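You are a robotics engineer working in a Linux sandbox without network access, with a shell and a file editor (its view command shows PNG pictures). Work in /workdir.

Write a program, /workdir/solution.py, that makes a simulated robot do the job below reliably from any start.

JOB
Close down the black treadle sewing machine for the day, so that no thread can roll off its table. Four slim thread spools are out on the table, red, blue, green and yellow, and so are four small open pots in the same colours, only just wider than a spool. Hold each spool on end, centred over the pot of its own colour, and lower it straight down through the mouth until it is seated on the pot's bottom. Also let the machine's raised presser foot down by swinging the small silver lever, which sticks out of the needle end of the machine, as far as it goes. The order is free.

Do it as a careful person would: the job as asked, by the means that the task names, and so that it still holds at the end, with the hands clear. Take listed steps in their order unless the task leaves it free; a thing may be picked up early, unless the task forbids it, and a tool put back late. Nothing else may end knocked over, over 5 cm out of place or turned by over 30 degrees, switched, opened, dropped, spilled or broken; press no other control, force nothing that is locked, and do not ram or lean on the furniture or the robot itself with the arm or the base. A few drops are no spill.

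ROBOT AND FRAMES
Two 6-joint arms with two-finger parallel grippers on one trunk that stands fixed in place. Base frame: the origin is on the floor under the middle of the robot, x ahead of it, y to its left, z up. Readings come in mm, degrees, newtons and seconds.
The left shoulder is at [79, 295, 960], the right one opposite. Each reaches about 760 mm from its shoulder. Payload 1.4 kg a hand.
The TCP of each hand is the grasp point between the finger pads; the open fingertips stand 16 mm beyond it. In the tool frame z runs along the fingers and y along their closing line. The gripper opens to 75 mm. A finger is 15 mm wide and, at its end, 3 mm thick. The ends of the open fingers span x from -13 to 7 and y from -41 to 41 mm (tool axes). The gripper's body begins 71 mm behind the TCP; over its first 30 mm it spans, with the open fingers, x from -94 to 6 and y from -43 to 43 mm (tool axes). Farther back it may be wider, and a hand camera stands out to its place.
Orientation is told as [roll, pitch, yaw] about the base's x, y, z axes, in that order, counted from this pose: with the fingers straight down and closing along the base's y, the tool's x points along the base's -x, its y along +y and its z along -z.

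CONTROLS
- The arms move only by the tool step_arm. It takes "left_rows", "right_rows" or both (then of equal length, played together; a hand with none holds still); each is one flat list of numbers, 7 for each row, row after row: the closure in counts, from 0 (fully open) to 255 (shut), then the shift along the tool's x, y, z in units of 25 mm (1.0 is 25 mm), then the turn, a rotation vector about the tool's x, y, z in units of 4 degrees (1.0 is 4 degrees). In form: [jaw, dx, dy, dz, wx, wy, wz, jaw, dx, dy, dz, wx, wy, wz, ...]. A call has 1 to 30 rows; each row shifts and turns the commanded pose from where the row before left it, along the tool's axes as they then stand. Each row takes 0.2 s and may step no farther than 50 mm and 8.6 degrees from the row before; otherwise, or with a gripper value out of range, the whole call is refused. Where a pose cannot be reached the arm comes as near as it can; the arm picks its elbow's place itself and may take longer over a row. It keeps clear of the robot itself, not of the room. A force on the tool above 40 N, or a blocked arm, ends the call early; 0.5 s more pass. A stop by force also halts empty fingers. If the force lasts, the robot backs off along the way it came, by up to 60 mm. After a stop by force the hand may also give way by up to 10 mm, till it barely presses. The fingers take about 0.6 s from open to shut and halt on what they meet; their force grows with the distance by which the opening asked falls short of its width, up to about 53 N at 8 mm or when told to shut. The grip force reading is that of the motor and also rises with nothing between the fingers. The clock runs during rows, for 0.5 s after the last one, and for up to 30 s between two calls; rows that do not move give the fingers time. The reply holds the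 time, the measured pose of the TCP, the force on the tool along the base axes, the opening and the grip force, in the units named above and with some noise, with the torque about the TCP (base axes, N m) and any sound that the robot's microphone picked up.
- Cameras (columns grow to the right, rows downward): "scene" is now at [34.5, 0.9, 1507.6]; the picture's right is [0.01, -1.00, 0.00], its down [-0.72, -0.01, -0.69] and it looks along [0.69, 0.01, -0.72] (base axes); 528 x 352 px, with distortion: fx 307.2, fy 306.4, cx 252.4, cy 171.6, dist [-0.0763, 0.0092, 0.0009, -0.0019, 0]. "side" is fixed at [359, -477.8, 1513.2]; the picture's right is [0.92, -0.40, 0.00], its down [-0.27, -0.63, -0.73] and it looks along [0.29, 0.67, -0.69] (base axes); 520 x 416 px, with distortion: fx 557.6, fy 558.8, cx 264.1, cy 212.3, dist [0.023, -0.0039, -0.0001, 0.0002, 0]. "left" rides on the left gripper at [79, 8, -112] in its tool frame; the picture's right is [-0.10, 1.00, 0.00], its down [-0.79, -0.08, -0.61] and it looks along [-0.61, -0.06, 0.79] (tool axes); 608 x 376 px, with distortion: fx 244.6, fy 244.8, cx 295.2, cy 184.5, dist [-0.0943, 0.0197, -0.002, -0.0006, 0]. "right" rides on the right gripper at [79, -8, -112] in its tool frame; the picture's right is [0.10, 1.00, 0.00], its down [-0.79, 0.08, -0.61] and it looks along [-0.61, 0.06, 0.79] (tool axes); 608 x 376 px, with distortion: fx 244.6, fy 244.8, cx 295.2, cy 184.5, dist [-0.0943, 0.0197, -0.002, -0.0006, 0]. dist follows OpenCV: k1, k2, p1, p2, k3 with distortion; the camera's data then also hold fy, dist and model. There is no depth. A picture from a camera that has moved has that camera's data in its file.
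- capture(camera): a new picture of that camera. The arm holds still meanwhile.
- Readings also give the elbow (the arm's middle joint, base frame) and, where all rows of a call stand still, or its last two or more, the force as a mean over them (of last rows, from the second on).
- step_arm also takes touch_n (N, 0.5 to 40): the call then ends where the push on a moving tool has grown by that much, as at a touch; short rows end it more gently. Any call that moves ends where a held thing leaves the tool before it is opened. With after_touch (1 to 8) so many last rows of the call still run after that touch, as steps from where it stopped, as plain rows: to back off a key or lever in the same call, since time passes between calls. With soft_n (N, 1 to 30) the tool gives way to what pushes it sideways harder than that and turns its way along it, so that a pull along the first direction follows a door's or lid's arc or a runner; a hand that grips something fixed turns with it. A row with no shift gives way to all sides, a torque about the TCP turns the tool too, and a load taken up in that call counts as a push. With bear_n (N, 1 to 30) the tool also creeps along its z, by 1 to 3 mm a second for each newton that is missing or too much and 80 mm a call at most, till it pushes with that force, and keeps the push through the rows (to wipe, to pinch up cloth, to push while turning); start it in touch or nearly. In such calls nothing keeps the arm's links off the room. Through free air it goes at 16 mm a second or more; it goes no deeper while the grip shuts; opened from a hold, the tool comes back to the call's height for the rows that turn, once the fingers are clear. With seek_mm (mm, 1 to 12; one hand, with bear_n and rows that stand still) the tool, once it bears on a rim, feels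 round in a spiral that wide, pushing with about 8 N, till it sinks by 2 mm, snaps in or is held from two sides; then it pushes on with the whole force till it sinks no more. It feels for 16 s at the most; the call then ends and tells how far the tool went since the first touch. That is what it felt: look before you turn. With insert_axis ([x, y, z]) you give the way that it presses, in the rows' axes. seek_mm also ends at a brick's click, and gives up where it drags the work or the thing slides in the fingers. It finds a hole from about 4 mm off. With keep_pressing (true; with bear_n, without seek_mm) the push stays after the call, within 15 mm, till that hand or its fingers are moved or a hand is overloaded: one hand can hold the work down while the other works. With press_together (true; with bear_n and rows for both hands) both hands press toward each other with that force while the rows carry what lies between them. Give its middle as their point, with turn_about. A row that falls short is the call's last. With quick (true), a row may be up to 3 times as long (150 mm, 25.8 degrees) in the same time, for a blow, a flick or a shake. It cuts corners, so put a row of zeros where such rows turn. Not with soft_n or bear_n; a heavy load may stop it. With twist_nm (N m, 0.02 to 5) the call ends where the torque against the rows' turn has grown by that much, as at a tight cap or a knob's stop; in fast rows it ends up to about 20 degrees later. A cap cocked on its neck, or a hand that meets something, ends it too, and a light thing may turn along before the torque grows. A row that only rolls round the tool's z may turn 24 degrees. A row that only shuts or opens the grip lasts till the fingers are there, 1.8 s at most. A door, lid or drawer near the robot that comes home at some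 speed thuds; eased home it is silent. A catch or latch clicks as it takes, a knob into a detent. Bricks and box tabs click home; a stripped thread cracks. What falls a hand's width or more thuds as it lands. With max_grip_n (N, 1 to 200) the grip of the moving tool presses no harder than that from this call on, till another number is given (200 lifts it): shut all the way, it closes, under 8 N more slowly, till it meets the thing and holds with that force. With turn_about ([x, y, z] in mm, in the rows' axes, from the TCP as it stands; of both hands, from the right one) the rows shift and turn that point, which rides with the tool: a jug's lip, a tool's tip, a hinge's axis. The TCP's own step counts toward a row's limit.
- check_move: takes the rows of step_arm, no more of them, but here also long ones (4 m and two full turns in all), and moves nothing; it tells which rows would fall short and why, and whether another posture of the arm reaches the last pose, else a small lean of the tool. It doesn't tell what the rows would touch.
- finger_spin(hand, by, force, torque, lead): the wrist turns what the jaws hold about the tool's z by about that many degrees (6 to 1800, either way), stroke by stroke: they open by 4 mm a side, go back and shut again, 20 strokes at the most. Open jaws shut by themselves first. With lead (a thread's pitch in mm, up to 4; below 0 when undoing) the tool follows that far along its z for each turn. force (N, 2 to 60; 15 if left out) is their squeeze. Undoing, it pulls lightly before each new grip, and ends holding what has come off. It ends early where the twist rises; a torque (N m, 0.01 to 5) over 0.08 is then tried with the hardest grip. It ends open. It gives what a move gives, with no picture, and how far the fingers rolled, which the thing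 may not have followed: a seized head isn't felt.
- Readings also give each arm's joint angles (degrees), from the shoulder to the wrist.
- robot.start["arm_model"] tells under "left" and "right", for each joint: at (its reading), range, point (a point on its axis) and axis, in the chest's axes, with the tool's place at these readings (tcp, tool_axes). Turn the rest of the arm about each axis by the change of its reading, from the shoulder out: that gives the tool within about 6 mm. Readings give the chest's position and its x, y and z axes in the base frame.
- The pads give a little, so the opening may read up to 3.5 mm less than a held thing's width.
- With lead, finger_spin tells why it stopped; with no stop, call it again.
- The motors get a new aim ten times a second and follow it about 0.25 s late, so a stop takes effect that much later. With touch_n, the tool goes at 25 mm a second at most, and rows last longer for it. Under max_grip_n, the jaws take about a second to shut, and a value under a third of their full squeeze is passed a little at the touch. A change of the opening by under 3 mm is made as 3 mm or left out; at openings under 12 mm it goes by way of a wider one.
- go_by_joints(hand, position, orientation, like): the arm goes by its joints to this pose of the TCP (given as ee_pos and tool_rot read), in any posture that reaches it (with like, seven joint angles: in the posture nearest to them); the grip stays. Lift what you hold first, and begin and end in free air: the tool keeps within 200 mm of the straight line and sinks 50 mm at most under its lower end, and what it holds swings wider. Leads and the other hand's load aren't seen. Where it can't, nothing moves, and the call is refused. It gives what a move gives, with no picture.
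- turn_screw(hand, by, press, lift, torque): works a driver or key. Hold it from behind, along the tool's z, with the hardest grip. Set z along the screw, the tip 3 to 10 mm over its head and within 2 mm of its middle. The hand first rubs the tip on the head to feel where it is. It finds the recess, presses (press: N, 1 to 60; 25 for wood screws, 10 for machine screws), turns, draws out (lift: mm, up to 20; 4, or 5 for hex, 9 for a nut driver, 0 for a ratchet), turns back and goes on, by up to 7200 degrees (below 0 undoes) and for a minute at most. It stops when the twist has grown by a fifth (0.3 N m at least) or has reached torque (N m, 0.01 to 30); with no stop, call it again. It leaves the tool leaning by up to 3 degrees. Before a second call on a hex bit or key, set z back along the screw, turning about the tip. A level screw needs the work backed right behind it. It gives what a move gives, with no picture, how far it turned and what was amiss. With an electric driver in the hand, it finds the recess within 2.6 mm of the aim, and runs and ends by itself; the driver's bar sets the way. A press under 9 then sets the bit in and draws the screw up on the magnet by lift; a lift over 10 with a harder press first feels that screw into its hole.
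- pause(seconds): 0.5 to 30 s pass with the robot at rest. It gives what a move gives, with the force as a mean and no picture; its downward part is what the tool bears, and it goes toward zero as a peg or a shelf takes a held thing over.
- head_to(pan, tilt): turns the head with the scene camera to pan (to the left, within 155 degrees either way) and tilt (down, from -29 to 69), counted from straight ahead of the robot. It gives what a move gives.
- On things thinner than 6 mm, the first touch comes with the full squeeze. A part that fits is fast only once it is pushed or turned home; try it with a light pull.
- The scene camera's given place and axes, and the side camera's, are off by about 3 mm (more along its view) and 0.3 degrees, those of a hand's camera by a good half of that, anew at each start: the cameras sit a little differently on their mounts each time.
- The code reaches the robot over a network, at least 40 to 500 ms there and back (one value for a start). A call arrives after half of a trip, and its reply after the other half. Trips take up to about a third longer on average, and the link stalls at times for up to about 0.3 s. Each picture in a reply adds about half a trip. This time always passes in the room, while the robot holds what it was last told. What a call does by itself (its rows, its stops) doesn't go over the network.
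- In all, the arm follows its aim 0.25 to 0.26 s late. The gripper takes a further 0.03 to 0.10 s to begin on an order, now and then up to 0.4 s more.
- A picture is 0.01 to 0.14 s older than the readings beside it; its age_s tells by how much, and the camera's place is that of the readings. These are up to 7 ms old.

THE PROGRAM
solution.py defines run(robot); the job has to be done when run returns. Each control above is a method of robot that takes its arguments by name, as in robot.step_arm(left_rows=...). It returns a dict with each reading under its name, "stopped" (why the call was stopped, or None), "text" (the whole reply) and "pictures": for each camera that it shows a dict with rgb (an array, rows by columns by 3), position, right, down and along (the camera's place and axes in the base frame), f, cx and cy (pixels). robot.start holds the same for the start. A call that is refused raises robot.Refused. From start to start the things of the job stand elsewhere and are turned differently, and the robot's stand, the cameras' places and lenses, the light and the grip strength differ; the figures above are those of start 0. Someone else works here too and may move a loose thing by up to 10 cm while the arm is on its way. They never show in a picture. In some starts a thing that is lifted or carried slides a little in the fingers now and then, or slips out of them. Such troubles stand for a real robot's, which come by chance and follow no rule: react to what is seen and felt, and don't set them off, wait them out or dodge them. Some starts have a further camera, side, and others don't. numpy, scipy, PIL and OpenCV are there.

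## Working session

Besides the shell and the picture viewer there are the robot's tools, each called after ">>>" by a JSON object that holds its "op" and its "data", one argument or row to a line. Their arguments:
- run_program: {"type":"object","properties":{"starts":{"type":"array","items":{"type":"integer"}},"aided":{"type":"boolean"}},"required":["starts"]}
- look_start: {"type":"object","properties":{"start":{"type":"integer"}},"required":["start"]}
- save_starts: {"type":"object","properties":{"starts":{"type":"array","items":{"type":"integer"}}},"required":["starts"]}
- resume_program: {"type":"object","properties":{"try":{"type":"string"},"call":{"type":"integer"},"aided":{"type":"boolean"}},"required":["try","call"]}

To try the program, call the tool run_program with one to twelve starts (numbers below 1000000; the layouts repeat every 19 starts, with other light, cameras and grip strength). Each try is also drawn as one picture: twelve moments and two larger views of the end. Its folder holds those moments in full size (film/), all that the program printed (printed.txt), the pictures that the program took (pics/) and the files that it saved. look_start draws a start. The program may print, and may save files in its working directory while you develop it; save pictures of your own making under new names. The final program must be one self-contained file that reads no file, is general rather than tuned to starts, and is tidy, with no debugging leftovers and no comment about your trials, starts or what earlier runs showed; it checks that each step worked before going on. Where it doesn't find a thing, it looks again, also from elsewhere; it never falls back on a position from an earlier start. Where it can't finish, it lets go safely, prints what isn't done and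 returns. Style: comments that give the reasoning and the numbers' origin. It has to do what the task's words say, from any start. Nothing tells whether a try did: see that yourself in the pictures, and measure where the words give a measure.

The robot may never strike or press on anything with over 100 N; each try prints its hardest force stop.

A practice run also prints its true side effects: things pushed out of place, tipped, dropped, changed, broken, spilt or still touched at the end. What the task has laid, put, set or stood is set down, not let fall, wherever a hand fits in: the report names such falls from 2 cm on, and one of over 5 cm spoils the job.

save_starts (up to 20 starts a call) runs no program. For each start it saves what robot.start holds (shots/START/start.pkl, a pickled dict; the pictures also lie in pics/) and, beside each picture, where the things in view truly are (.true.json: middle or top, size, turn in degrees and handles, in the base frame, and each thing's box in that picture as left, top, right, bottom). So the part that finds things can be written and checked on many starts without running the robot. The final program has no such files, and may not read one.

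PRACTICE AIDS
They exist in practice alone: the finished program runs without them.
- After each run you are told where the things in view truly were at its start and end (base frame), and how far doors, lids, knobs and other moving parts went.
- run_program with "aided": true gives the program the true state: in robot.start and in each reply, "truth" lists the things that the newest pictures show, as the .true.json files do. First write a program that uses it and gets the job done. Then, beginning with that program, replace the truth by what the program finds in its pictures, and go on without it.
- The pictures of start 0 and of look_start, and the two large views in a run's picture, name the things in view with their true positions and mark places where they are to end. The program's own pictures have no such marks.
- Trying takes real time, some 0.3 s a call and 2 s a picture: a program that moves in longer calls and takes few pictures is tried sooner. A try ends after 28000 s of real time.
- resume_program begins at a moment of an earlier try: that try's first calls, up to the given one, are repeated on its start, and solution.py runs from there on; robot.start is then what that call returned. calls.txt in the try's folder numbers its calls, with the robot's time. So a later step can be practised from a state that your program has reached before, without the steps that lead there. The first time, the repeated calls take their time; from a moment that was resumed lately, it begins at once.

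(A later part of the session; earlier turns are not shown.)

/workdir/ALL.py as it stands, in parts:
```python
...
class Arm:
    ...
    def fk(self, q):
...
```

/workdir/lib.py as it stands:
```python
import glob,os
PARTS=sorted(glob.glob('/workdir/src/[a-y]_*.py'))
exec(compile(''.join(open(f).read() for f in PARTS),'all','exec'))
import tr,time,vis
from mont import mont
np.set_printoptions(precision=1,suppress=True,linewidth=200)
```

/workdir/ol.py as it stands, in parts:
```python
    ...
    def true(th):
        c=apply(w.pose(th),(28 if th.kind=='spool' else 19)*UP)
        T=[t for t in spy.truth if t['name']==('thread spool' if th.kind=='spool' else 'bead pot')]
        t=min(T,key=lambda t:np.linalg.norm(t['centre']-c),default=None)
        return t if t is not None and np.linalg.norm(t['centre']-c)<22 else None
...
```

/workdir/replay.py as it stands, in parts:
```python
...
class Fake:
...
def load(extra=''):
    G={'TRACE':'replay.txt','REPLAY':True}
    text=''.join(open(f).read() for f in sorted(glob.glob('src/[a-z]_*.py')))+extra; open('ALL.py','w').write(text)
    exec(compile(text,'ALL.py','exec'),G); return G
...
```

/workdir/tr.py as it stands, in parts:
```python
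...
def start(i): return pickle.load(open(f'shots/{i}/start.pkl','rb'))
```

```bash
cd /workdir; cat src/e_survey.py src/f_plan.py src/z_dev.py
```

```text
# ---------------------------------------------------------------------------- the survey
def find_machine(world):
    """Pose of the machine in the head's picture, or None: a black bed edged with two rows of
    gold diamonds, with pale table before it and at its needle end."""
    picture, step = world.picture, 4.0
    xs, ys = np.arange(100, 1500, step), np.arange(-900, 900, step)
    light = -picture.maps["dark"] + np.percentile(picture.maps["dark"], 10)
    gold = picture.maps["yellow"]
    black, pale = ramp(-light, 0.6, 1.1) * (1 - gold), ramp(light, -0.8, -0.4)
    layers = [picture.overhead(world.camera("scene"), layer.astype(np.float32), xs, ys,
                               TABLE + BED_H) for layer in (black, pale, gold)]
    half = 400
    x, y = np.meshgrid(*[np.arange(-half, half + 1, step)] * 2)
    best = (0.0, None)
    for yaw in range(-180, 1, 3):  # its front faces the robot
        axes = turn([0, 0, yaw])
        u, w = x * axes[0, 0] + y * axes[1, 0], x * axes[0, 1] + y * axes[1, 1]

        def patch(us, ws):
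            inside = ((u > us[0]) & (u < us[1]) & (w > ws[0]) & (w < ws[1])).astype(np.float32)
            return inside / inside.sum()

        rows = sum(patch((-15, 335), (row - 4, row + 4)) for row in GOLD_ROWS_Y)
        beside = sum(patch((-15, 335), (row - 18, row - 10)) for row in GOLD_ROWS_Y)
        inner = patch((BED_X[0], 0), (-95, 0)) + patch((0, 330), (-95, -60))
        outer = (patch((BED_X[0] - 25, BED_X[0] - 3), (BED_Y[0], -20))
                 + patch((BED_X[0], 240), (BED_Y[0] - 22, BED_Y[0] - 3)))
        score = sum(cv2.matchTemplate(layer, model, cv2.TM_CCORR) for layer, model
                    in zip(layers, ((inner - outer) / 4, (outer - inner) / 4, (rows - beside) / 2)))
        row, column = np.unravel_index(score.argmax(), score.shape)
        if score.max() > best[0]:
            best = (score.max(), frame([xs[column] + half, ys[row] + half, TABLE], axes))
    return best[1] if best[0] > 0.82 else None


def find_jar(world):
    """Foot of the tall clear jar, or None. It shows by its mouth, a thin bright ring."""
    picture, step = world.picture, 2.0
    xs, ys = np.arange(200, 1200, step), np.arange(-750, 750, step)
    light = picture.overhead(world.camera("scene"), -picture.maps["dark"], xs, ys, TABLE + JAR_H)
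    light = cv2.GaussianBlur(light, (0, 0), 0.8)
    votes = np.zeros(light.shape, np.float32)
    angles = np.linspace(0, 2 * np.pi, 32, endpoint=False)
    for angle in angles:
        def at(radius):
            move = np.float32([[1, 0, -radius * np.cos(angle) / step],
                               [0, 1, -radius * np.sin(angle) / step]])
            return cv2.warpAffine(light, move, light.shape[::-1])
        votes += ramp(at(JAR_MOUTH_R) - np.maximum(at(JAR_MOUTH_R - 8), at(JAR_MOUTH_R + 8)),
                      0, 0.1) / len(angles)
    row, column = np.unravel_index(votes.argmax(), votes.shape)
    return np.array([xs[column], ys[row], TABLE]) if votes.max() > 0.45 else None


def find_standing(world, thing):
    """Score and pose of the likeliest place of a spool or pot that stands on the table.
    The things themselves score 0.6 to 0.9, look-alikes under 0.5."""
    picture, view = world.picture, inverse(world.camera(world.name))

    def at(name, feet, height):
        pixels = picture.project(apply(view, feet + height * UP))
        return np.concatenate([picture.sample(picture.maps[name], part[None])[0]
                               for part in np.array_split(pixels, 10)])

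    poses = world.grid([620, 0, TABLE], 440, 2.5)
    poses = poses[world.on_table(poses[:, :3, 3])]
    poses = poses[at(thing.colour, poses[:, :3, 3], 22) > 0.3][:30000]
    if world.jar is not None:  # it holds coloured thread, which seems to stand behind it
        eye = inverse(view)[:3, 3]
        rays, jar = (poses[:, :3, 3] - eye)[:, :2], (world.jar - eye)[:2]
        nearest = np.clip(rays @ jar / (rays ** 2).sum(axis=1), 0, 1)[:, None] * rays
        poses = poses[np.linalg.norm(nearest - jar, axis=1) > JAR_R]
    for other in world.things:
        if other is not thing and other.pot is not thing:
            poses = poses[np.linalg.norm(poses[:, :3, 3] - world.foot(other), axis=1) > 22]
    if len(poses) < 10:
        return 0, None
    scores = world.best_of(thing, poses, world.clear_views(world.x)[thing])
    # From above, a spool shows an even side and its pale tube, a pot its dark inside.
    wall, upper, mouth, top = (at("dark", poses[:, :3, 3], h) for h in (2, 28, POT_H, SPOOL_H))
    if thing.kind == "spool":
        likeness = ramp(upper - top, 0, 0.35) * ramp(wall - upper, -0.45, -0.15)
    elif world.spools[thing.colour].pot:
        likeness = 1.3  # the spool in it hides the mouth and a quarter of the outline
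    else:
        likeness = ramp(mouth - wall, -0.35, 0)
    scores = scores * (0.3 + 0.7 * likeness)
    return scores.max(), poses[scores.argmax()]


def find_things(world):
    """Find in the newest picture what has no place yet. A pot may pass for its spool and the
    other way round, so both orders of finding them are tried."""
    for colour in COLOURS:
        wanted = [t for t in (world.pots[colour], world.spools[colour]) if t.anchor is None]
        tried = []
        for order in itertools.permutations(wanted):
            found = []
            for thing in order:
                score, pose = find_standing(world, thing)
                if score > 0.52:
                    world.place(thing, pose, 0)
                    found.append((score, thing, pose))
            tried.append(found)
            for thing in order:
                thing.lose()
        for _, thing, pose in max(tried, key=lambda found: sum(f[0] for f in found)):
            world.place(thing, pose, 7 * World.STANDING)


# ---------------------------------------------------------------------------- planning
OPEN = 44.0        # jaws round a spool: 10 mm to spare on each side
GRIP_DEPTH = 18.0  # a seated spool stands 22 mm out of its pot; the fingers take 18 of them
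LEVER_OPEN = 29.0  # jaws round the lever's paddle; wider ones would meet the tension knob
LEAN = 7.0         # as a spool enters its pot, so that the near edge of its foot leads the way
PITCHES = (30, 35, 40, 45, 50, 55, 60, 64)  # raised fingers reach farther, but lower the camera


def holding(foot, yaw, pitch):
    """Pose of the TCP that has an upright spool, standing on this point, by its top."""
    axes = hand_axes(yaw, pitch)
    ahead = unit(axes[:, 2] * [1, 1, 0])
    # The pads touch the spool along a line, which is longest near their lowest corner.
    corner = foot + (SPOOL_H - GRIP_DEPTH) * UP + ahead * np.interp(pitch, (30, 60), (1, 4))
    return frame(corner - axes @ [7, 0, 16], axes)


def bearing(start, end):
    return np.degrees(np.arctan2(end[1] - start[1], end[0] - start[0]))


def hull(arm, opening=None):
    return np.vstack(list(hand_points(arm.side, opening or arm.opening).values()))


def column_gap(points, foot, radius, height):
    """Least distance of points from an upright cylinder; negative inside it."""
    out = np.linalg.norm(points[:, :2] - foot[:2], axis=1) - radius
    up = points[:, 2] - foot[2] - height
    return np.where((out > 0) & (up > 0), np.hypot(out, up), np.maximum(out, up)).min()


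def thing_gap(world, points, thing):
    size = (SPOOL_R, SPOOL_H) if thing.kind == "spool" else (POT_R, POT_H)
    return column_gap(points, world.foot(thing), *size)


def fixed_gap(world, points, boxes=MACHINE_BOXES):
    """Least distance of points from the table, the machine and the jar."""
    local = apply(inverse(world.pose(world.machine)), points)[:, None]
    beyond = np.maximum(boxes[:, 0] - local, local - boxes[:, 1])
    gaps = [points[:, 2].min() - TABLE,
            (np.linalg.norm(beyond.clip(0), axis=2) + beyond.max(axis=2).clip(None, 0)).min()]
    if world.jar is not None:
        gaps.append(column_gap(points, world.jar, JAR_R, JAR_H))
    return min(gaps)


def gap(world, points, but=(), boxes=MACHINE_BOXES):
    return min([fixed_gap(world, points, boxes)]
               + [thing_gap(world, points, t) for t in world.things
                  if t not in but and not t.holder])


def hand_gap(points, others):
    """Distance between two hands, less what lies between their points."""
    return np.linalg.norm(points[::3, None] - others[::3], axis=2).min() - 25


def sight_line(pose, arm, foot):
    return np.linspace(apply(pose, LENS[arm.side]), foot + 12 * UP, 16)[:-2]


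def want(value, enough, scale):
    """Cost of falling short."""
    return (np.clip(enough - value, 0, None) / scale) ** 2


def stances(world, arm, thing, grips=None):
    """The ways to hold a spool at this spool's or pot's place, as (pitch, yaw, cost, and the
    further cost that comes from each other spool, each pot, and each pot once it is filled).
    The grips are poses of the TCP, by pitch, for a spool on the origin and a yaw of zero."""
    grips = grips or {pitch: holding(np.zeros(3), 0, pitch) for pitch in PITCHES}
    foot, body, found = world.foot(thing), hull(arm, OPEN), []
    others = [(t, False, world.foot(t), *((SPOOL_R, SPOOL_H) if t.kind == "spool"
                                         else (POT_R, POT_H)))
              for t in world.things if not t.holder]
    others += [(t, True, world.foot(t), SPOOL_R, SPOOL_H + POT_FLOOR)
               for t in world.things if t.kind == "pot"]
    for pitch, aside in itertools.product(grips, range(-48, 49, 6)):
        pose = frame(foot, turn([0, 0, bearing(arm.base, foot) + aside])) @ grips[pitch]
        slack = min(arm.slack(world.joints_for(arm, shifted(pose, h * UP))) for h in (0, 65))
        if slack < 1:
            continue
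        points, line = apply(pose, body), sight_line(pose, arm, foot)
        room = fixed_gap(world, np.vstack([points, points + 45 * UP, points + 90 * UP]))
        cost = pitch / 10 + abs(aside) / 30 + want(slack, 13, 3) + crowding(room - 3)
        extra = {(t, filled): crowding(column_gap(points, *shape))
                 + min(2, want(column_gap(line, *shape), 12, 12))
                 for t, filled, *shape in others if t is not thing}
        found.append((pitch, bearing(arm.base, foot) + aside, cost, extra))
    return found


def crowding(room):
    return want(room, 22, 5) + 100 * (room < 3)


def cheapest(world, options, colour, filled):
    """For each pitch the best of the stances, as (cost, yaw), once these colours are done."""
    best = {}
    for pitch, yaw, cost, extra in options:
        for (other, as_filled), more in extra.items():
            if other.kind == "spool":
                cost += more * (other.colour not in filled and other.colour != colour)
            else:
                cost += more * (not as_filled or other.colour in filled)
        best[pitch] = min(best.get(pitch, (np.inf,)), (cost, yaw))
    return best


def plan(world, colours, arms):
    """Choose the order in which the hands have most room, and return its first step:
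    (colour, arm, pitch, yaw at the spool, yaw at the pot). The pitch stays the same from the
    table to the pot, so that the spool stays upright."""
    options = {(t, arm): stances(world, arm, t) for c in colours
               for t in (world.spools[c], world.pots[c]) for arm in arms}
    done = frozenset(c for c in COLOURS if world.spools[c].pot)

    @functools.cache
    def step(colour, filled):
        ways = [(1000, None)]
        for arm in arms:
            take, put = (cheapest(world, options[t, arm], colour, filled)
                         for t in (world.spools[colour], world.pots[colour]))
            ways += [(take[p][0] + put[p][0], (colour, arm, p, take[p][1], put[p][1]))
                     for p in take if p in put]
        return min(ways, key=lambda way: way[0])

    order = min(itertools.permutations(colours), key=lambda order: sum(
        step(c, done | frozenset(order[:k]))[0] * (1 - 0.01 * k) for k, c in enumerate(order)))
    cost, first = step(order[0], done)
    if cost > 100:
        raise Trouble(f"no hand has the reach and the room for the {order[0]} spool and pot")
    return first


def lookout(world, arm, spots, busy):
    """Pose from which this hand's camera watches the spots across the view of the other hand,
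    which works at the poses `busy`. A single camera tells distance poorly."""
    other = arm.partner
    work = np.vstack([apply(shifted(p, h * UP), hull(other, OPEN)) for p in busy for h in (0, 90)])
    body, middle, ways = hull(arm, 75), np.mean(spots, axis=0), []
    for away, aside, pitch, height in itertools.product(
            (280, 330, 390, 460), range(-45, 46, 15), (30, 45), (170, 230)):
        yaw = bearing(arm.base, middle) + aside
        axes = hand_axes(yaw, pitch)
        lens = middle - away * unit(axes[:, 2] * [1, 1, 0]) + height * UP
        pose = frame(lens - axes @ LENS[arm.side], axes)
        if arm.slack(world.joints_for(arm, pose)) < 6:
            continue
        points = apply(pose, body)
        across = min(abs(np.cross(axes[:, 1], p[:3, 1])[2]) for p in busy)
        cost = (away / 100 + height / 150 + want(across, 1, 0.3)
                + crowding((gap(world, points) - 15) / 2) + crowding((hand_gap(points, work) - 40) / 3))
        for spot in spots:
            line = sight_line(pose, arm, spot)
            near = [t for t in world.things if np.linalg.norm((world.foot(t) - spot)[:2]) < 10]
            cost += min(3, want(gap(world, line + 10 * UP, near), 15, 8))
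        ways.append((cost, pose))
    cost, pose = min(ways, key=lambda way: way[0], default=(np.inf, None))
    return pose if cost < 100 else None


def paddle(world, angle):
    """Pose of the paddle's middle when the lever is swung down by this angle."""
    return world.pose(world.machine) @ frame(PIVOT, turn([angle, 0, 0])) @ frame(PADDLE)


def pinching(world, stance, angle):
    """Pose of the TCP that holds the paddle across its width, and the sine of the angle by which
    the pads lie askew on it. The fingers keep their direction, so the paddle pivots between
    them; the closing line may slant across the paddle, which lets them come from the side."""
    fingers, slant = stance
    middle = paddle(world, angle)
    across = middle[:3, :3] @ turn([0, slant, 0])[:, 0]
    y = unit(across - (across @ fingers) * fingers)
    y *= -np.sign(np.cross(y, fingers)[2])  # the camera hangs below the hand
    axes = np.array([np.cross(y, fingers), y, fingers]).T
    pose = frame(apply(middle, np.array([-2, -3.5, 0])) - 7 * fingers, axes)
    return pose, abs(across @ fingers)


def drawn_back(pose):
    return shifted(pose, -70 * pose[:3, 2])


def lever_stance(world):
    """The arm and the stance with the most reach and room for swinging the lever."""
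    spot, ways = paddle(world, LEVER_SWING)[:3, 3], [(100, None, None)]
    for arm in world.arms.values():
        wide, narrow = hull(arm, LEVER_OPEN), hull(arm, 18)
        for aside, pitch, slant in itertools.product(range(-42, 43, 7), range(40, 86, 5),
                                                     range(-48, 49, 8)):
            stance = hand_axes(bearing(arm.base, spot) + aside, pitch)[:, 2], slant
            poses, askew = zip(*(pinching(world, stance, LEVER_SWING * t) for t in (1, 0.5, 0)))
            if max(askew) > 0.4:
                continue
            ends = (poses[0], poses[2], drawn_back(poses[0]), drawn_back(poses[2]))
            slack = min(arm.slack(world.joints_for(arm, pose)) for pose in ends)
            if slack < 2:
                continue
            points = np.vstack([apply(pose, wide) for pose in ends] + [apply(poses[1], narrow)])
            room = min(thing_gap(world, points, t) for t in world.things)
            ways.append((crowding(room) + want(fixed_gap(world, points, MACHINE_BOXES[:-1]), 8, 1.5)
                         + want(slack, 16, 6) + (askew[0] / 0.1) ** 2 + (askew[2] / 0.15) ** 2
                         + (slant / 30) ** 2, arm, stance))
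    _, arm, stance = min(ways, key=lambda way: way[0])
    if arm is None:
        raise Trouble("no hand has the reach and the room for the lever")
    return arm, stance


def eased(rows):
    """Shares of a way that start and end softly, for the soft joints would swing."""
    return (1 - np.cos(np.linspace(0, np.pi, int(1.6 * rows) + 3)[1:])) / 2


def joint_line(arm, start, end, pace):
    """Joint angles from start to end, at most `pace` mm or so a row."""
    change = untwist(inverse(arm.fk(start)) @ arm.fk(end))
    rows = max(np.linalg.norm(change[:3]) / pace, abs(end - start).max() * 7 / pace)
    return list(start + eased(rows)[:, None] * (end - start))


def straight_line(world, arm, goal, pace):
    """Joint angles that take the TCP to a pose near by along a straight line."""
    here = world.tool(arm)
    shift, spin = goal[:3, 3] - here[:3, 3], untwist(inverse(here) @ goal)[3:]
    rows = max(np.linalg.norm(shift), 5 * np.linalg.norm(spin)) / pace
    return [world.joints_for(arm, frame(here[:3, 3] + t * shift, here[:3, :3] @ turn(t * spin)))
            for t in eased(rows)]


def route(world, arm, goal):
    """Joint angles that take the hand, and what it holds, to a pose: straight if that leaves
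    room, else by way of places that are higher and nearer to the shoulder."""
    other = arm.partner
    body, beside, pace = hull(arm), apply(world.tool(other), hull(other)), 25
    for spool in world.spools.values():
        if spool.holder == arm.side:
            in_hand = inverse(world.tool(arm)) @ world.pose(spool)
            body, pace = np.vstack([body, apply(in_hand, SHAPES["spool"])]), 14

    def room(q):
        points = apply(world.tool_at(arm, q), body)
        return min(gap(world, points), hand_gap(points, beside))

    def aloft(pose, back, height):
        ahead = unit(pose[:3, 2] * [1, 1, 0])
        return shifted(pose, max(0, height - pose[2, 3]) * UP - back * ahead)

    here, ways = world.tool(arm), []
    enough = min(30, room(arm.q) - 1, room(world.joints_for(arm, goal)) - 1)
    for steps in ([], [(0, 900)], [(0, 900), (100, 940)], [(60, 0), (160, 960)],
                  [(0, 900), (150, 960), (200, 1080)]):
        poses = [aloft(here, *s) for s in steps] + [aloft(goal, *s) for s in steps[::-1]] + [goal]
        knots = [arm.q] + [world.joints_for(arm, p) for p in poses]
        if min(arm.slack(q) for q in knots[1:]) > -3:
            path = sum((joint_line(arm, a, b, pace) for a, b in zip(knots, knots[1:])), [])
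            ways.append((min(min(map(room, path)), enough), path))
            if ways[-1][0] == enough:
                break
    least, path = max(ways, key=lambda way: way[0], default=(-np.inf, None))
    if least < min(5, enough):
        raise Trouble(f"the {arm.side} hand has no free way")
    return path


# ======== dev only
import pickle, traceback, time as _time
np.set_printoptions(precision=1, suppress=True, linewidth=250)
_LOG = []; _WALL = {}; _T0 = _time.time()
_TR = None
def note(*a):
    global _TR
    if _TR is None: _TR = open(globals().get('TRACE', 'trace.txt'), 'w')
    print(*a, file=_TR, flush=True)
def _strip(r):
    r = dict(r)
    if r.get('pictures'): r['pictures'] = {k: {**v, 'rgb': cv2.imencode('.png', np.asarray(v['rgb'], np.uint8))[1]} for k, v in r['pictures'].items()}
    return r
class Spy:
    def __init__(self, robot):
        self.robot, self.start, self.Refused, self.n, self.truth = robot, robot.start, robot.Refused, 0, []
        _LOG.append(('start', {}, _strip(robot.start)))
    def __getattr__(self, name):
        def call(**kw):
            self.n += 1; w0 = _time.time()
            try: r = getattr(self.robot, name)(**kw)
            except self.Refused as e:
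                _LOG.append((name, kw, str(e))); note(self.n, name, 'REFUSED', e); raise
            _LOG.append((name, kw, _strip(r))); _WALL.setdefault(name, []).append(_time.time() - w0)
            if r.get('truth'): self.truth = r['truth']
            if name != 'capture':
                lv = [t['now'] for t in self.truth if 'lever' in t['name'] and t['now'] < 49.5]
                side = kw.get('hand') or ('left' if 'left_rows' in kw else 'right')
                extra = {k: v for k, v in kw.items() if 'rows' not in k and k not in ('hand', 'position', 'orientation', 'like')}
                snd = [l for l in r.get('text', '').split('\n') if 'sound' in l.lower() or 'heard' in l.lower()]
                note(self.n, name[:4], side[0].upper(), len(kw.get(side + '_rows', [])) // 7, extra or '', 't%.0f' % r['time'], r[side + '_ee_pos'], 'F', r.get(side + '_mean force') or r[side + '_wrist_force'], 'w', r[side + '_grip_width'], r[side + '_finger_force'], (r['stopped'] or '')[:90], *snd, *(['lever', lv[0], 'est', JOB.lever] if lv else []))
            return r
        return call
def short(t): return 'M' if t.kind == 'machine' else t.colour[0] + t.kind[0]
def overlay(w):
    p = w.picture; S = 2
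    im = cv2.resize(np.asarray(p.data['rgb'], np.uint8), None, fx=S, fy=S, interpolation=cv2.INTER_CUBIC)
    views = w.clear_views(w.x)
    for t in w.things + [w.machine] * (w.machine.anchor is not None):
        for colour, pts, nr, px in w.contours(t, w.seen_from(t), views[t]):
            off = p.edges(colour, px, nr, 2)[0]
            for q, o in zip(px, off): cv2.circle(im, tuple(((q + .5) * S - .5).round().astype(int).tolist()), 1, (255, 255, 255) if abs(o) < 1.5 else (255, 0, 255), -1)
    for arm in w.arms.values():
        if arm.side != w.name:
            for q in p.project(apply(inverse(w.camera(w.name)) @ w.tool(arm), hull(arm))): cv2.circle(im, tuple(((q + .5) * S - .5).round().astype(int).tolist()), 1, (0, 255, 255), -1)
    return im
_fit, _recheck = World.fit, World.recheck
def _dfit(self, things, x, reaches):
    r = _fit(self, things, x, reaches)
    if len(reaches) == 5: self.counts = r[2]
    return r
def _drecheck(self, thing, *a):
    r = _recheck(self, thing, *a)
    if r: self.moved.append(thing)
    return r
World.fit, World.recheck = _dfit, _drecheck
_look = World.look
def _dlook(self, name):
    t0 = _time.process_time(); before = self.camera(name) if name != 'scene' else None
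    self.moved = []
    seen, missing = _look(self, name)
    o = [self.robot.n, 'LOOK', name, ' '.join('%s%s%d/%d' % (short(t), '' if t in seen else '!' if t in missing else '?', *c) for t, c in self.counts.items())]
    if self.moved: o += ['MOVED', [short(t) for t in self.moved]]
    if before is not None: o += ['dcam', untwist(inverse(before) @ self.camera(name)).round(1)]
    for c in COLOURS:
        s, p = self.spools[c], self.pots[c]
        if s.holder and p.anchor is not None:
            f = lambda x: self.pose(s, x)[:3, 3] - self.pose(p, x)[:3, 3]
            B = self.arms[s.holder].heading(); d = B @ f(self.x) - POT_H * UP
            o += ['| rel', d, 'tilt', np.degrees(B[:2] @ self.pose(s)[:3, 2]), 'inhand', apply(inverse(self.tool(self.arms[s.holder])) @ self.pose(s), SPOOL_H * UP)]
    note(*o, '%.1fs' % (_time.process_time() - t0))
    if globals().get('OVER'): OVER(self)
    return seen, missing
World.look = _dlook
def _wrap(name):
    f = getattr(Job, name)
    def g(self, *a, **k):
        note('==', name, *[getattr(x, 'name', None) or getattr(x, 'side', None) or (round(x, 1) if isinstance(x, float) else x) for x in a if not isinstance(x, np.ndarray) and not callable(x)])
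        try: return f(self, *a, **k)
        except Trouble as e: note('TROUBLE in', name, e); raise
        finally:
            if name in ('survey', 'put'): note('   est', *['%s%s' % (short(t), self.world.foot(t)) for t in self.world.things], 'M', self.world.machine.anchor is not None and self.world.foot(self.world.machine), 'jar', self.world.jar)
    setattr(Job, name, g)
for _n in ('survey', 'search', 'take', 'put', 'enter', 'clear_hands', 'lower_foot', 'swing_lever', 'set_down', 'stand_up', 'confirm_seated'):
    if hasattr(Job, _n): _wrap(_n)
def run(robot):
    global JOB
    JOB = Job(Spy(robot))
    try: (globals().get('EXPERIMENT') or Job.run)(JOB)
    except Exception as e: note(traceback.format_exc()); print('EXC', repr(e))
    finally:
        note('WALL', round(_time.time() - _T0), 'cpu', round(_time.process_time()), {k: (len(v), round(sum(v))) for k, v in _WALL.items()})
        if not globals().get('REPLAY'): pickle.dump(_LOG, open('log.pkl', 'wb'))
_follow = Arm.follow
def _dfollow(self, path, **k):
    q0, c0 = self.q.copy(), self.command.copy()
    r = _follow(self, path, **k)
    if globals().get('JOINTS'):
        f = lambda v: ' '.join('%6.2f' % x for x in v)
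        note('      want', f(path[-1] - q0), '| got', f(self.q - q0), '| cmd-q', f(self.command - self.q), '| miss', (self.fk(self.q) - self.fk(path[-1]))[:3, 3])
    return r
Arm.follow = _dfollow
```

```bash
cd /workdir; cat t24.py; cat t21.py; cat t9b.py; ls runs/016* | head -30; cat tv.sh tv2.sh
```

```text
# own-camera view of the hand at the lever grip, in nominal pinhole coordinates, for several runs
import replay,sys,glob,pickle,numpy as np,cv2
from PIL import Image
G=replay.load(); tiles=[]
for s in (40,41,44,43,46,49,42,45):
    f=replay.Fake('016_start%d'%s); L=f.log
    k=[i for i,(n,kw,r) in enumerate(L) if kw.get('max_grip_n')==28][0]
    d=replay.unstrip(L[k-1][2])['pictures']['left']; p=G['Picture'](d)
    x,y=np.meshgrid(np.linspace(-.42,.42,480),np.linspace(-.2,.64,480))
    px=p.project(np.stack([x,y,np.ones_like(x)],-1)*100)
    im=cv2.remap(np.asarray(d['rgb'],np.uint8),px.astype(np.float32),None,cv2.INTER_CUBIC)
    im=(255*(im/255.)**0.6).astype(np.uint8)
    a=G['Arm'](f,'left'); a.read(L[k-2][2])
    for sg in(1,-1):
        P=G['apply'](G['inverse'](a.mount),np.array([[7,sg*a.opening/2,16],[-8,sg*a.opening/2,16],[7,sg*a.opening/2,-40],[6,sg*43,-71.]]))
        for q in P: cv2.circle(im,(int((q[0]/q[2]+.42)/.84*479),int((q[1]/q[2]+.2)/.84*479)),2,(255,0,0),-1)
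    im=im[::-1,::-1].copy(); cv2.putText(im,'%d w%.1f'%(s,L[k][2]['left_grip_width']),(5,470),0,.8,(0,255,0),2); tiles.append(im)
Image.fromarray(np.vstack([np.hstack(tiles[:4]),np.hstack(tiles[4:])])).save('v/z.png')
# lever overlays from the open-loop replay: t21.py RUN n1,n2
import sys,numpy as np,ol,cv2,itertools
from PIL import Image
want=[int(x) for x in sys.argv[2].split(',')]; tiles=[]
def draw(G,w,angle=50):
    g=type('g',(),G); apply=G['apply']; frame=G['frame']; turn=G['turn']
    im=G['overlay'](w); p=w.picture; S=2
    V=w.seen_from(w.machine); L=V@frame(G['PIVOT'],turn([angle,0,0]))
    def line(T,a,b,col):
        q=p.project(apply(T,np.linspace(a,b,8))); q=((q+.5)*S-.5)*16
        cv2.polylines(im,[q.round().astype(np.int32)],False,col,1,cv2.LINE_AA,4)
    def box(T,lo,hi,col):
        C=np.array(list(itertools.product(*zip(lo,hi))),float)
        for a in C:
            for b in C:
                if (a!=b).sum()==1 and (a<=b).all(): line(T,a,b,col)
    box(L,G['PADDLE']-G['PADDLE_HALF'],G['PADDLE']+G['PADDLE_HALF'],(0,255,0))
    box(V,*G['MACHINE_BOXES'][3],(255,255,0))
    return im
def hook(G,job,w,spy):
    if spy.n in want:
        print(spy.n,w.name,w.counts.get(w.machine),w.foot(w.machine),[t for t in spy.truth if 'lever' in t['name']], 'paddle',G['paddle'](w,50)[:3,3])
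        tiles.append(cv2.resize(draw(G,w),(1000,618),interpolation=cv2.INTER_AREA)[::-1,::-1])
    if spy.n>=max(want):
        while len(tiles)%2 and len(tiles)>2: tiles.append(tiles[0]*0)
        Image.fromarray(np.vstack([np.hstack(tiles[i:i+2]) for i in range(0,len(tiles),2)])).save('v/z.png'); sys.exit()
if __name__=='__main__': ol.go(sys.argv[1],hook=hook)
from t5 import *
for i in (0,4,10,12):
    w=setup(i); T=tr.truth(i); M=w.pose(w.machine)
    if len(sys.argv)<2:
      for c in COLOURS: w.place(w.spools[c],shifted(w.pose(w.pots[c]),4*UP),0)
    t0=time.time()
    try: arm,st=lever_stance(w)
    except Trouble as e: print(i,e); continue
    body=hull(arm,LEVER_OPEN); P=[pinching(w,st,a) for a in (50,25,0)]
    print(i,arm.side,'yaw-u %.0f pitch %.0f slant %d'%(bearing([0,0],M[:3,:3].T@st[0]),np.degrees(np.arccos(-st[0][2])),st[1]),'fixed',np.array([fixed_gap(w,apply(p,body),boxes=MACHINE_BOXES[:-1]) for p,_ in P]),'things',min(thing_gap(w,apply(q,body),t) for t in w.things for q in (P[0][0],drawn_back(P[0][0]))).round(),'askew',np.degrees([l for _,l in P]),'slack',np.array([arm.slack(arm.ik(p)) for p,_ in P]),'%.1fs'%(time.time()-t0))
runs/016_start40:
calls.txt
film
film.png
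log.pkl
pics
printed.txt
solution.py
trace.txt

runs/016_start41:
calls.txt
film
film.png
log.pkl
pics
printed.txt
solution.py
trace.txt

runs/016_start42:
calls.txt
film
film.png
log.pkl
pics
printed.txt
solution.py
trace.txt

#!/bin/bash
# compact trace: tv.sh RUN from to
if [ "$1" = r ]; then f=replay.txt; else f=$(ls -d runs/$1*)/trace.txt; fi
sed -E 's/ [0-9.]+s$//; s/dcam \[[^]]*\]//; s/ +/ /g; s/\[ /[/g; s/ \]/]/g' $f | sed -n "${2:-1},${3:-999}p" | cut -c1-230
#!/bin/bash
# very compact trace: tv2.sh RUN from_call to_call
f=$(ls -d runs/$1*)/trace.txt; [ "$1" = r ] && f=replay.txt
awk -v a=$2 -v b=$3 '{ if ($1 ~ /^[0-9]+$/) n=$1; if (n>=a && n<=b) print }' $f | sed -E 's/ [0-9.]+s$//; s/dcam \[[^]]*\]//; s/ +/ /g; s/\[ /[/g; s/ \]/]/g; s/ F \[[^]]*\] w [0-9.]+ [0-9.]+//; s/ sd \[[^]]*\]//; s/ M[?!]?[0-9]+\/[0-9]+//' | sed -E "$4" | cut -c1-200
```

View /workdir/v/z.png

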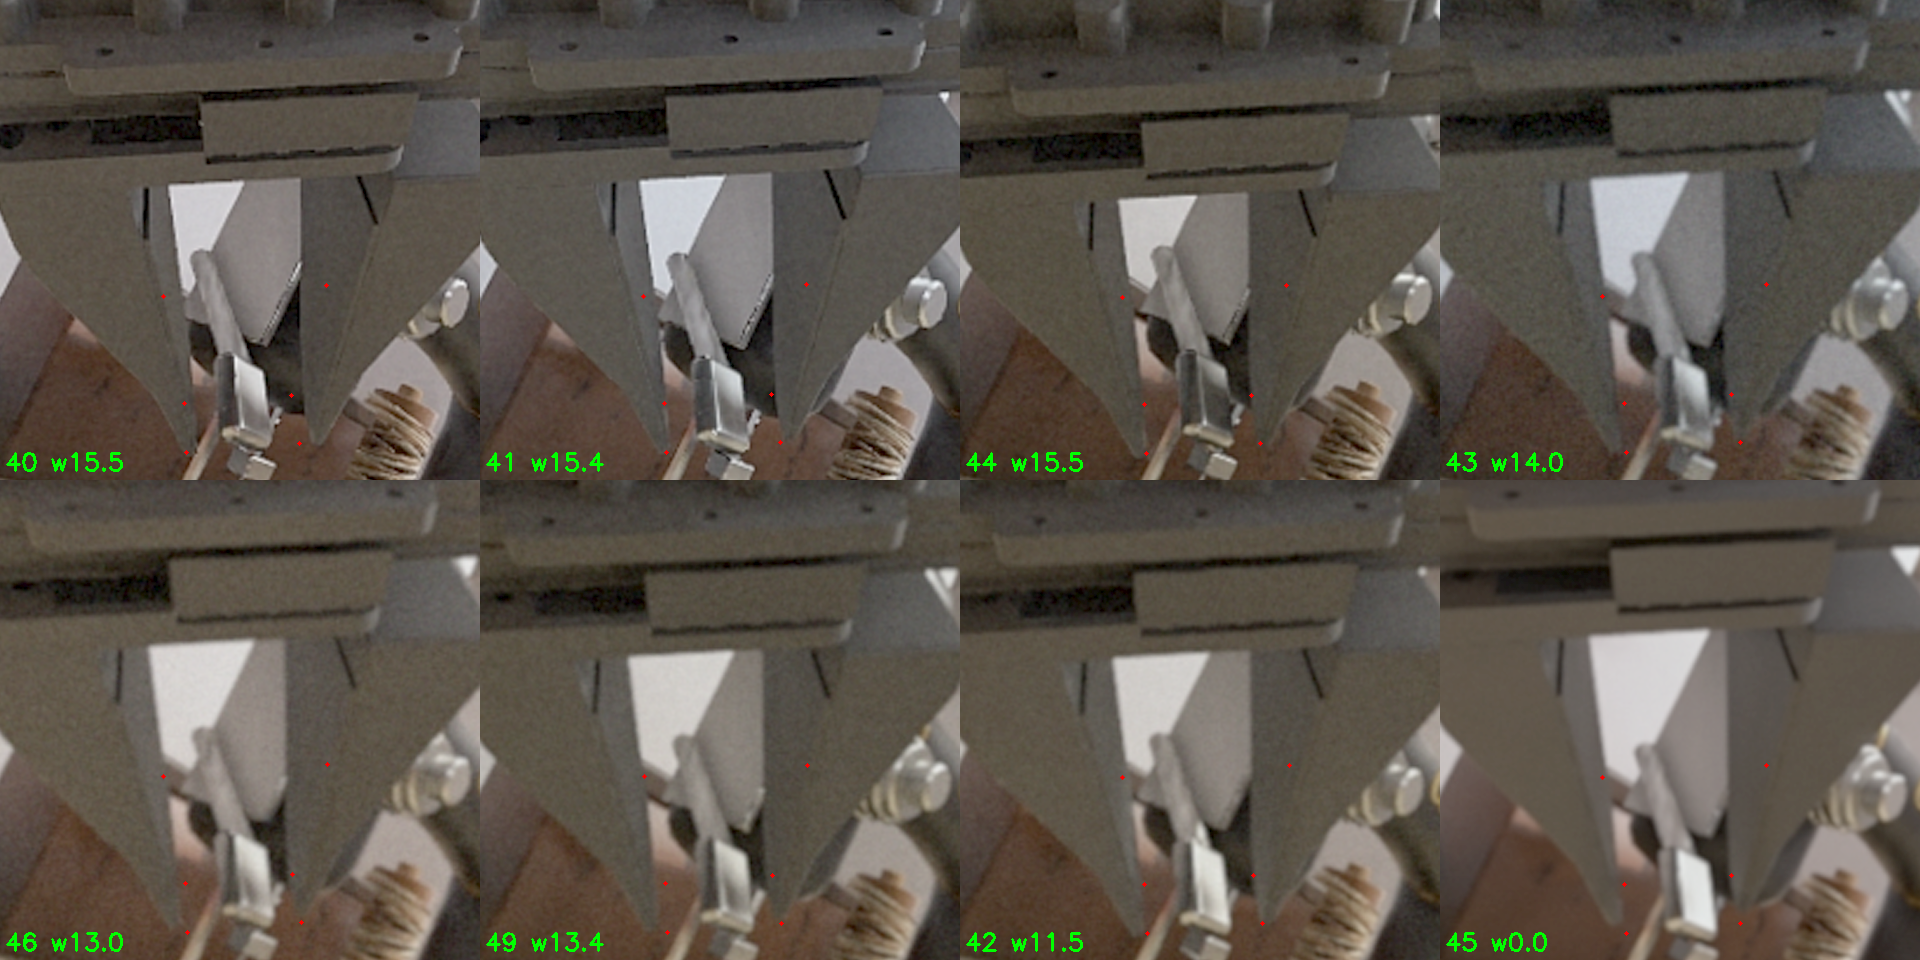

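```bash
cd /workdir; cp -r src src_bak3; cat > t25.py <<'E'
import replay,numpy as np
G=replay.load()
np.set_printoptions(precision=2,suppress=True)
for s in range(40,52):
    f=replay.Fake('016_start%d'%s); o=[]
    for side in ('left','right'):
        a=G['Arm'](f,side); m=G['inverse'](a.fk(a.q))@G['picture_pose'](f.start['pictures'][side])
        p=f.start['pictures'][side]
        o+=[m[:3,3],m[:3,2],round(p['f'],1),np.asarray(p['rgb']).shape[:2]]
    print(s,*o)
E
OMP_NUM_THREADS=1 python3 t25.py; cat t5.py | head -40; cat replay.py; cat ol.py
```

```text
40 [  78.79    7.3  -112.  ] [-0.61 -0.06  0.79] 244.6 (376, 608) [  78.72   -8.05 -113.16] [-0.61  0.06  0.79] 244.6 (376, 608)
41 [  79.1     8.05 -112.14] [-0.61 -0.06  0.79] 244.6 (376, 608) [  79.19   -7.27 -113.13] [-0.61  0.06  0.79] 244.6 (376, 608)
42 [  79.02    7.68 -112.02] [-0.61 -0.06  0.79] 244.6 (376, 608) [  78.96   -7.44 -112.91] [-0.61  0.06  0.79] 244.6 (376, 608)
43 [  79.34    7.58 -112.25] [-0.61 -0.06  0.79] 244.6 (376, 608) [  79.29   -7.73 -113.08] [-0.61  0.06  0.79] 244.6 (376, 608)
44 [  78.81    7.67 -112.07] [-0.61 -0.06  0.79] 244.6 (376, 608) [  78.56   -7.69 -112.81] [-0.61  0.06  0.79] 244.6 (376, 608)
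45 [  78.77    7.78 -111.8 ] [-0.61 -0.06  0.79] 244.6 (376, 608) [  78.63   -7.85 -112.93] [-0.61  0.06  0.79] 244.6 (376, 608)
46 [  78.77    7.46 -111.96] [-0.61 -0.06  0.79] 244.6 (376, 608) [  78.68   -7.87 -113.05] [-0.61  0.06  0.79] 244.6 (376, 608)
47 [  78.84    8.14 -112.02] [-0.61 -0.06  0.79] 244.6 (376, 608) [  79.13   -7.37 -113.18] [-0.61  0.06  0.79] 244.6 (376, 608)
48 [  78.64    7.58 -111.81] [-0.61 -0.06  0.79] 244.6 (376, 608) [  78.69   -7.71 -113.17] [-0.61  0.06  0.79] 244.6 (376, 608)
49 [  78.91    7.66 -111.92] [-0.61 -0.06  0.79] 244.6 (376, 608) [  79.07   -7.95 -112.74] [-0.61  0.06  0.79] 244.6 (376, 608)
50 [  78.98    7.79 -112.05] [-0.61 -0.06  0.79] 244.6 (376, 608) [  79.03   -7.45 -112.8 ] [-0.61  0.06  0.79] 244.6 (376, 608)
51 [  78.89    7.86 -111.97] [-0.61 -0.06  0.79] 244.6 (376, 608) [  78.82   -7.82 -113.12] [-0.61  0.06  0.79] 244.6 (376, 608)
from lib import *
import an2,sys
def setup(i):
    s=tr.start(i)
    class Rb:
        start=s
    rb=Rb(); arms={k:Arm(rb,k) for k in('left','right')}; w=World(rb,arms); arms['left'].partner=arms['right']; arms['right'].partner=arms['left']; T=tr.truth(i)
    lv=[t for t in T if 'lever' in t['name']][0]
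    M=frame(np.r_[lv['pivot'][:2],760],turn([0,0,np.degrees(np.arctan2(lv['axis'][1],lv['axis'][0]))]))
    w.place(w.machine,M,[5,5,0,0,0,2]); w.jar=apply(M,np.array([317,-223,0.]))
    for c,k,f,_ in an2.objects(i): w.place((w.spools if k=='spool' else w.pots)[c],frame(f),w.STANDING)
    return w
if __name__=='__main__':
  for i in range(19):
    w=setup(i); left=list(COLOURS); o=[]; t0=time.time()
    while left:
        try: c,arm,p,y1,y2=plan(w,left,list(w.arms.values()))
        except Trouble as e: o.append(str(e)); break
        sp,pt=w.spools[c],w.pots[c]; other=[a for a in w.arms.values() if a is not arm][0]
        P=[holding(w.foot(sp),y1,p),holding(w.foot(pt),y2,p)]
        g=[gap(w,apply(q,hull(arm,OPEN)),(sp,)) if k==0 else gap(w,apply(q,hull(arm,OPEN)),(sp,pt)) for k,q in enumerate(P)]
        lo=lookout(w,other,[w.foot(sp),w.foot(pt)],P)
        o.append('%s%s p%d g%d/%d s%d lo%s'%(c[0],arm.side[0].upper(),p,*g,min(arm.ik(q)[2] for q in (P[0],shifted(P[0],65*UP),shifted(P[1],65*UP))),'-' if lo is None else '%d/%d'%(np.linalg.norm(apply(lo,LENS[other.side])-w.foot(pt)),np.degrees(np.arccos(lo[:3,1]@P[1][:3,1])))))
        w.seat(sp); left.remove(c)
    print(i,' | '.join(o),'%.1fs'%(time.time()-t0))
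"""replay.py RUN [n1,n2..] : feed the logged replies to the present code; overlays of these call numbers to v/o_N.png"""
import sys,glob,pickle,cv2,numpy as np
from PIL import Image
def unstrip(r):
    r=dict(r)
    if r.get('pictures'): r['pictures']={k:{**v,'rgb':cv2.imdecode(v['rgb'],1)} for k,v in r['pictures'].items()}
    return r
class Fake:
    class Refused(Exception): pass
    def __init__(self,run): self.log=pickle.load(open(sorted(glob.glob(f'runs/{run}*/log.pkl'))[0],'rb')); self.start=unstrip(self.log[0][2]); self.k=0
    def __getattr__(self,name):
        def call(**kw):
            self.k+=1
            if self.k>=len(self.log): raise SystemExit
            n,k,r=self.log[self.k]
            if n!=name or k.get('camera')!=kw.get('camera'): print('diverged at',self.k,n,name); raise SystemExit
            if isinstance(r,str): raise self.Refused(r)
            return unstrip(r)
        return call
def load(extra=''):
    G={'TRACE':'replay.txt','REPLAY':True}
    text=''.join(open(f).read() for f in sorted(glob.glob('src/[a-z]_*.py')))+extra; open('ALL.py','w').write(text)
    exec(compile(text,'ALL.py','exec'),G); return G
if __name__=='__main__':
    G=load(open(sys.argv[3]).read() if len(sys.argv)>3 else ''); want=[int(x) for x in sys.argv[2].split(',')] if len(sys.argv)>2 else []
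    def over(w):
        if w.robot.n in want: Image.fromarray(G['overlay'](w)).save(f'v/o_{w.robot.n}.png')
        if want and w.robot.n>=max(want): raise SystemExit
    G['OVER']=over
    G['run'](Fake(sys.argv[1]))
"""open-loop replay of the estimator: ol.py RUN... [-v]; prints errors against truth while a spool is held"""
import sys,glob,pickle,numpy as np,os
import replay
from multiprocessing import Pool
def go(run,verbose=False,hook=None):
    G=replay.load(); G['TRACE']='/tmp/ol_%s.txt'%run; globals().update({k:G[k] for k in ('apply','inverse','UP','World','shifted','unit','frame')})
    fake=replay.Fake(run); spy=G['Spy'](fake); job=G['Job'](spy); w=job.world; log=fake.log
    while log[fake.k+1][0]!='head_to': n,kw,_=log[fake.k+1]; job.arms['left'].hear(getattr(spy,n)(**kw))
    job.survey(); rows=[]; out=[]; grips=0
    def true(th):
        c=apply(w.pose(th),(28 if th.kind=='spool' else 19)*UP)
        T=[t for t in spy.truth if t['name']==('thread spool' if th.kind=='spool' else 'bead pot')]
        t=min(T,key=lambda t:np.linalg.norm(t['centre']-c),default=None)
        return t if t is not None and np.linalg.norm(t['centre']-c)<22 else None
    while fake.k+1<len(log):
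        n,kw,r=log[fake.k+1]
        if isinstance(r,str): fake.k+=1; spy.n+=1; continue
        if n=='capture':
            seen,missing=w.look(kw['camera'])
            if hook: hook(G,job,w,spy)
            for c,s in w.spools.items():
                if s.holder and true(s) and w.pots[c].anchor is not None and true(w.pots[c]):
                    p=w.pots[c]; ts,tp=true(s),true(p); tool=w.tool(job.arms[s.holder]); o=unit(tool[:3,2]*[1,1,0]); B=np.array([o,np.cross(UP,o),UP])
                    rel=apply(w.pose(s),28*UP)-apply(w.pose(p),19*UP); err=B@(rel-(np.array(ts['centre'])-tp['centre']))
                    tilt=np.degrees(B[:2]@w.pose(s)[:3,2])
                    th=apply(inverse(tool),apply(w.pose(s),28*UP)-B.T@err)
                    rows.append([grips,spy.n,kw['camera']==s.holder,np.hypot(*rel[:2]),rel[2]+19-28-38,*err,*tilt,ts.get('tilt',np.nan),*th,s in w.moved,p in w.moved,s in seen,s in missing])
                    if verbose: print(spy.n,kw['camera'],c,w.counts.get(s),'MOVED'*(s in w.moved),'POT'*(p in w.moved),'h %.1f'%rows[-1][4],'err',err,'tilt',tilt,ts.get('tilt'),'true in hand',th)
            continue
        job.arms['left'].hear(getattr(spy,n)(**kw)); w.follow_arms()
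        if n=='step_arm':
            side='left' if 'left_rows' in kw else 'right'; arm=job.arms[side]; jaw=kw[side+'_rows'][-7]; s=job.load(arm)
            if jaw==255 and not s and kw.get('max_grip_n'):
                s=min((t for t in w.spools.values() if t.anchor is not None),key=lambda t:np.linalg.norm(w.foot(t)+50*UP-w.tool(arm)[:3,3]))
                if np.linalg.norm(w.foot(s)+50*UP-w.tool(arm)[:3,3])<25 and arm.opening>17:
                    grips+=1
                    if hasattr(job,'gripped'): job.gripped(arm,s)
                    else: w.attach(s,side); w.loosen(s,[0.7,2.5,0.7,2,1,0])
            elif s and (jaw<200 or arm.opening<15):
                p=w.pots[s.colour]
                if arm.opening<15: s.anchor=s.holder=None
                elif np.linalg.norm((w.foot(s)-w.foot(p))[:2])<10: w.seat(s)
                else: w.place(s,frame(np.r_[w.foot(s)[:2],760]),3*World.STANDING)
            elif s:
                p=w.pots[s.colour]
                if p.anchor is not None and np.linalg.norm((w.foot(s)-w.foot(p))[:2])<15 and min(w.foot(s)[2],getattr(s,'lastz',1e9))<760+39.5: w.loosen(p,1.0*World.STANDING)
                s.lastz=w.foot(s)[2]
    return np.array(rows,float)
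if __name__=='__main__':
    runs=[os.path.basename(d) for a in sys.argv[1:] if a[0]!='-' for d in sorted(glob.glob(f'runs/{a}*' if a.isdigit() else f'runs/{a}'))]
    if '-v' in sys.argv: go(runs[0],True); sys.exit()
    np.set_printoptions(precision=1,suppress=True,linewidth=200); allr=[]
    with Pool(2) as pool: res=pool.map(go,runs)
    for run,R in zip(runs,res):
        for g in sorted(set(R[:,0])) if len(R) else []:
            r=R[R[:,0]==g]; near=r[(r[:,3]<15)&(r[:,4]>2)&(r[:,4]<14)&(r[:,2]==0)]
            if not len(near): continue
            dt=near[:,10]-np.hypot(near[:,8],near[:,9]); allr.append(np.c_[near[:,5:8],dt][:8])
            print(run,int(r[0,1]),'n',len(near),'err',near[:,5:8].mean(0),'sd',near[:,5:8].std(0),'tilt true-est %.1f'%dt.mean(),'moved',r[r[:,14]>0,1].astype(int),'pot',r[r[:,15]>0,1].astype(int),'unseen',int((r[:,16]==0).sum()),'inhand range',np.ptp(r[:,11:14],axis=0))
    A=np.vstack(allr); np.set_printoptions(precision=2); print('mean',A.mean(0),'sd',A.std(0),'rms',np.sqrt((A**2).mean(0)))
```

```bash
cd /workdir; cat t22.py; OMP_NUM_THREADS=1 python3 t9b.py; cat lib.py | head; grep -n "lever" runs/016_start45/trace.txt | head -5; python3 - <<'E'
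import json
for t in json.load(open('/workdir/shots/0/pics/000_scene.true.json')) if False else []: print(t)
E
ls shots/0 shots/0/pics
```

```text
import replay,numpy as np
G=replay.load(); globals().update(G)
class W:
    machine=None
    def pose(s,t): return frame([716,218,760],turn([0,0,-45]))
w=W()
for yawu,pitch,slant in ((27,55,-48),(41,75,-48),(55,65,-32),(41,55,-32)):
  st=hand_axes(-45+yawu,pitch)[:,2],slant
  print(yawu,pitch,slant)
  for a in (50,25,0):
    T=inverse(pinching(w,st,a)[0])@paddle(w,a)
    C=[apply(T,np.array([[sx*8,-11,sz*3],[sx*8,11,sz*3]])) for sx in(-1,1) for sz in (-1,1)]
    C.sort(key=lambda c:c[:,1].mean())
    print('  ',a,'edgeA',C[0][0],C[0][1],'edgeB',C[-1][0],C[-1][1])
0 left yaw-u 27 pitch 60 slant -48 fixed [3.9 8.2 4.4] things 73.0 askew [2.8 3.  8.2] slack [29.8 31.4 31.6] 1.6s
4 left yaw-u 26 pitch 60 slant -48 fixed [3.9 8.1 4.3] things 32.0 askew [3.7 3.6 8.5] slack [17.9 20.1 20.8] 1.4s
10 left yaw-u 41 pitch 75 slant -48 fixed [1.2 9.6 6.7] things 11.0 askew [ 0.3  6.7 17. ] slack [4.3 8.4 7.4] 1.8s
12 left yaw-u 55 pitch 65 slant -32 fixed [2.9 7.4 4.3] things 20.0 askew [ 0.1  4.2 12.5] slack [3.1 8.1 7.1] 1.8s
import glob,os
PARTS=sorted(glob.glob('/workdir/src/[a-y]_*.py'))
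exec(compile(''.join(open(f).read() for f in PARTS),'all','exec'))
import tr,time,vis
from mont import mont
np.set_printoptions(precision=1,suppress=True,linewidth=200)
225:TROUBLE in lower_foot the fingers shut to 0 mm on the lever
250:TROUBLE in lower_foot the fingers shut to 0 mm on the lever
275:TROUBLE in lower_foot the fingers shut to 0 mm on the lever
shots/0:
pics
start.pkl

shots/0/pics:
000_left.json
000_left.png
000_left.true.json
000_right.json
000_right.png
000_right.true.json
000_scene.json
000_scene.png
000_scene.true.json
000_side.json
000_side.png
000_side.true.json
```

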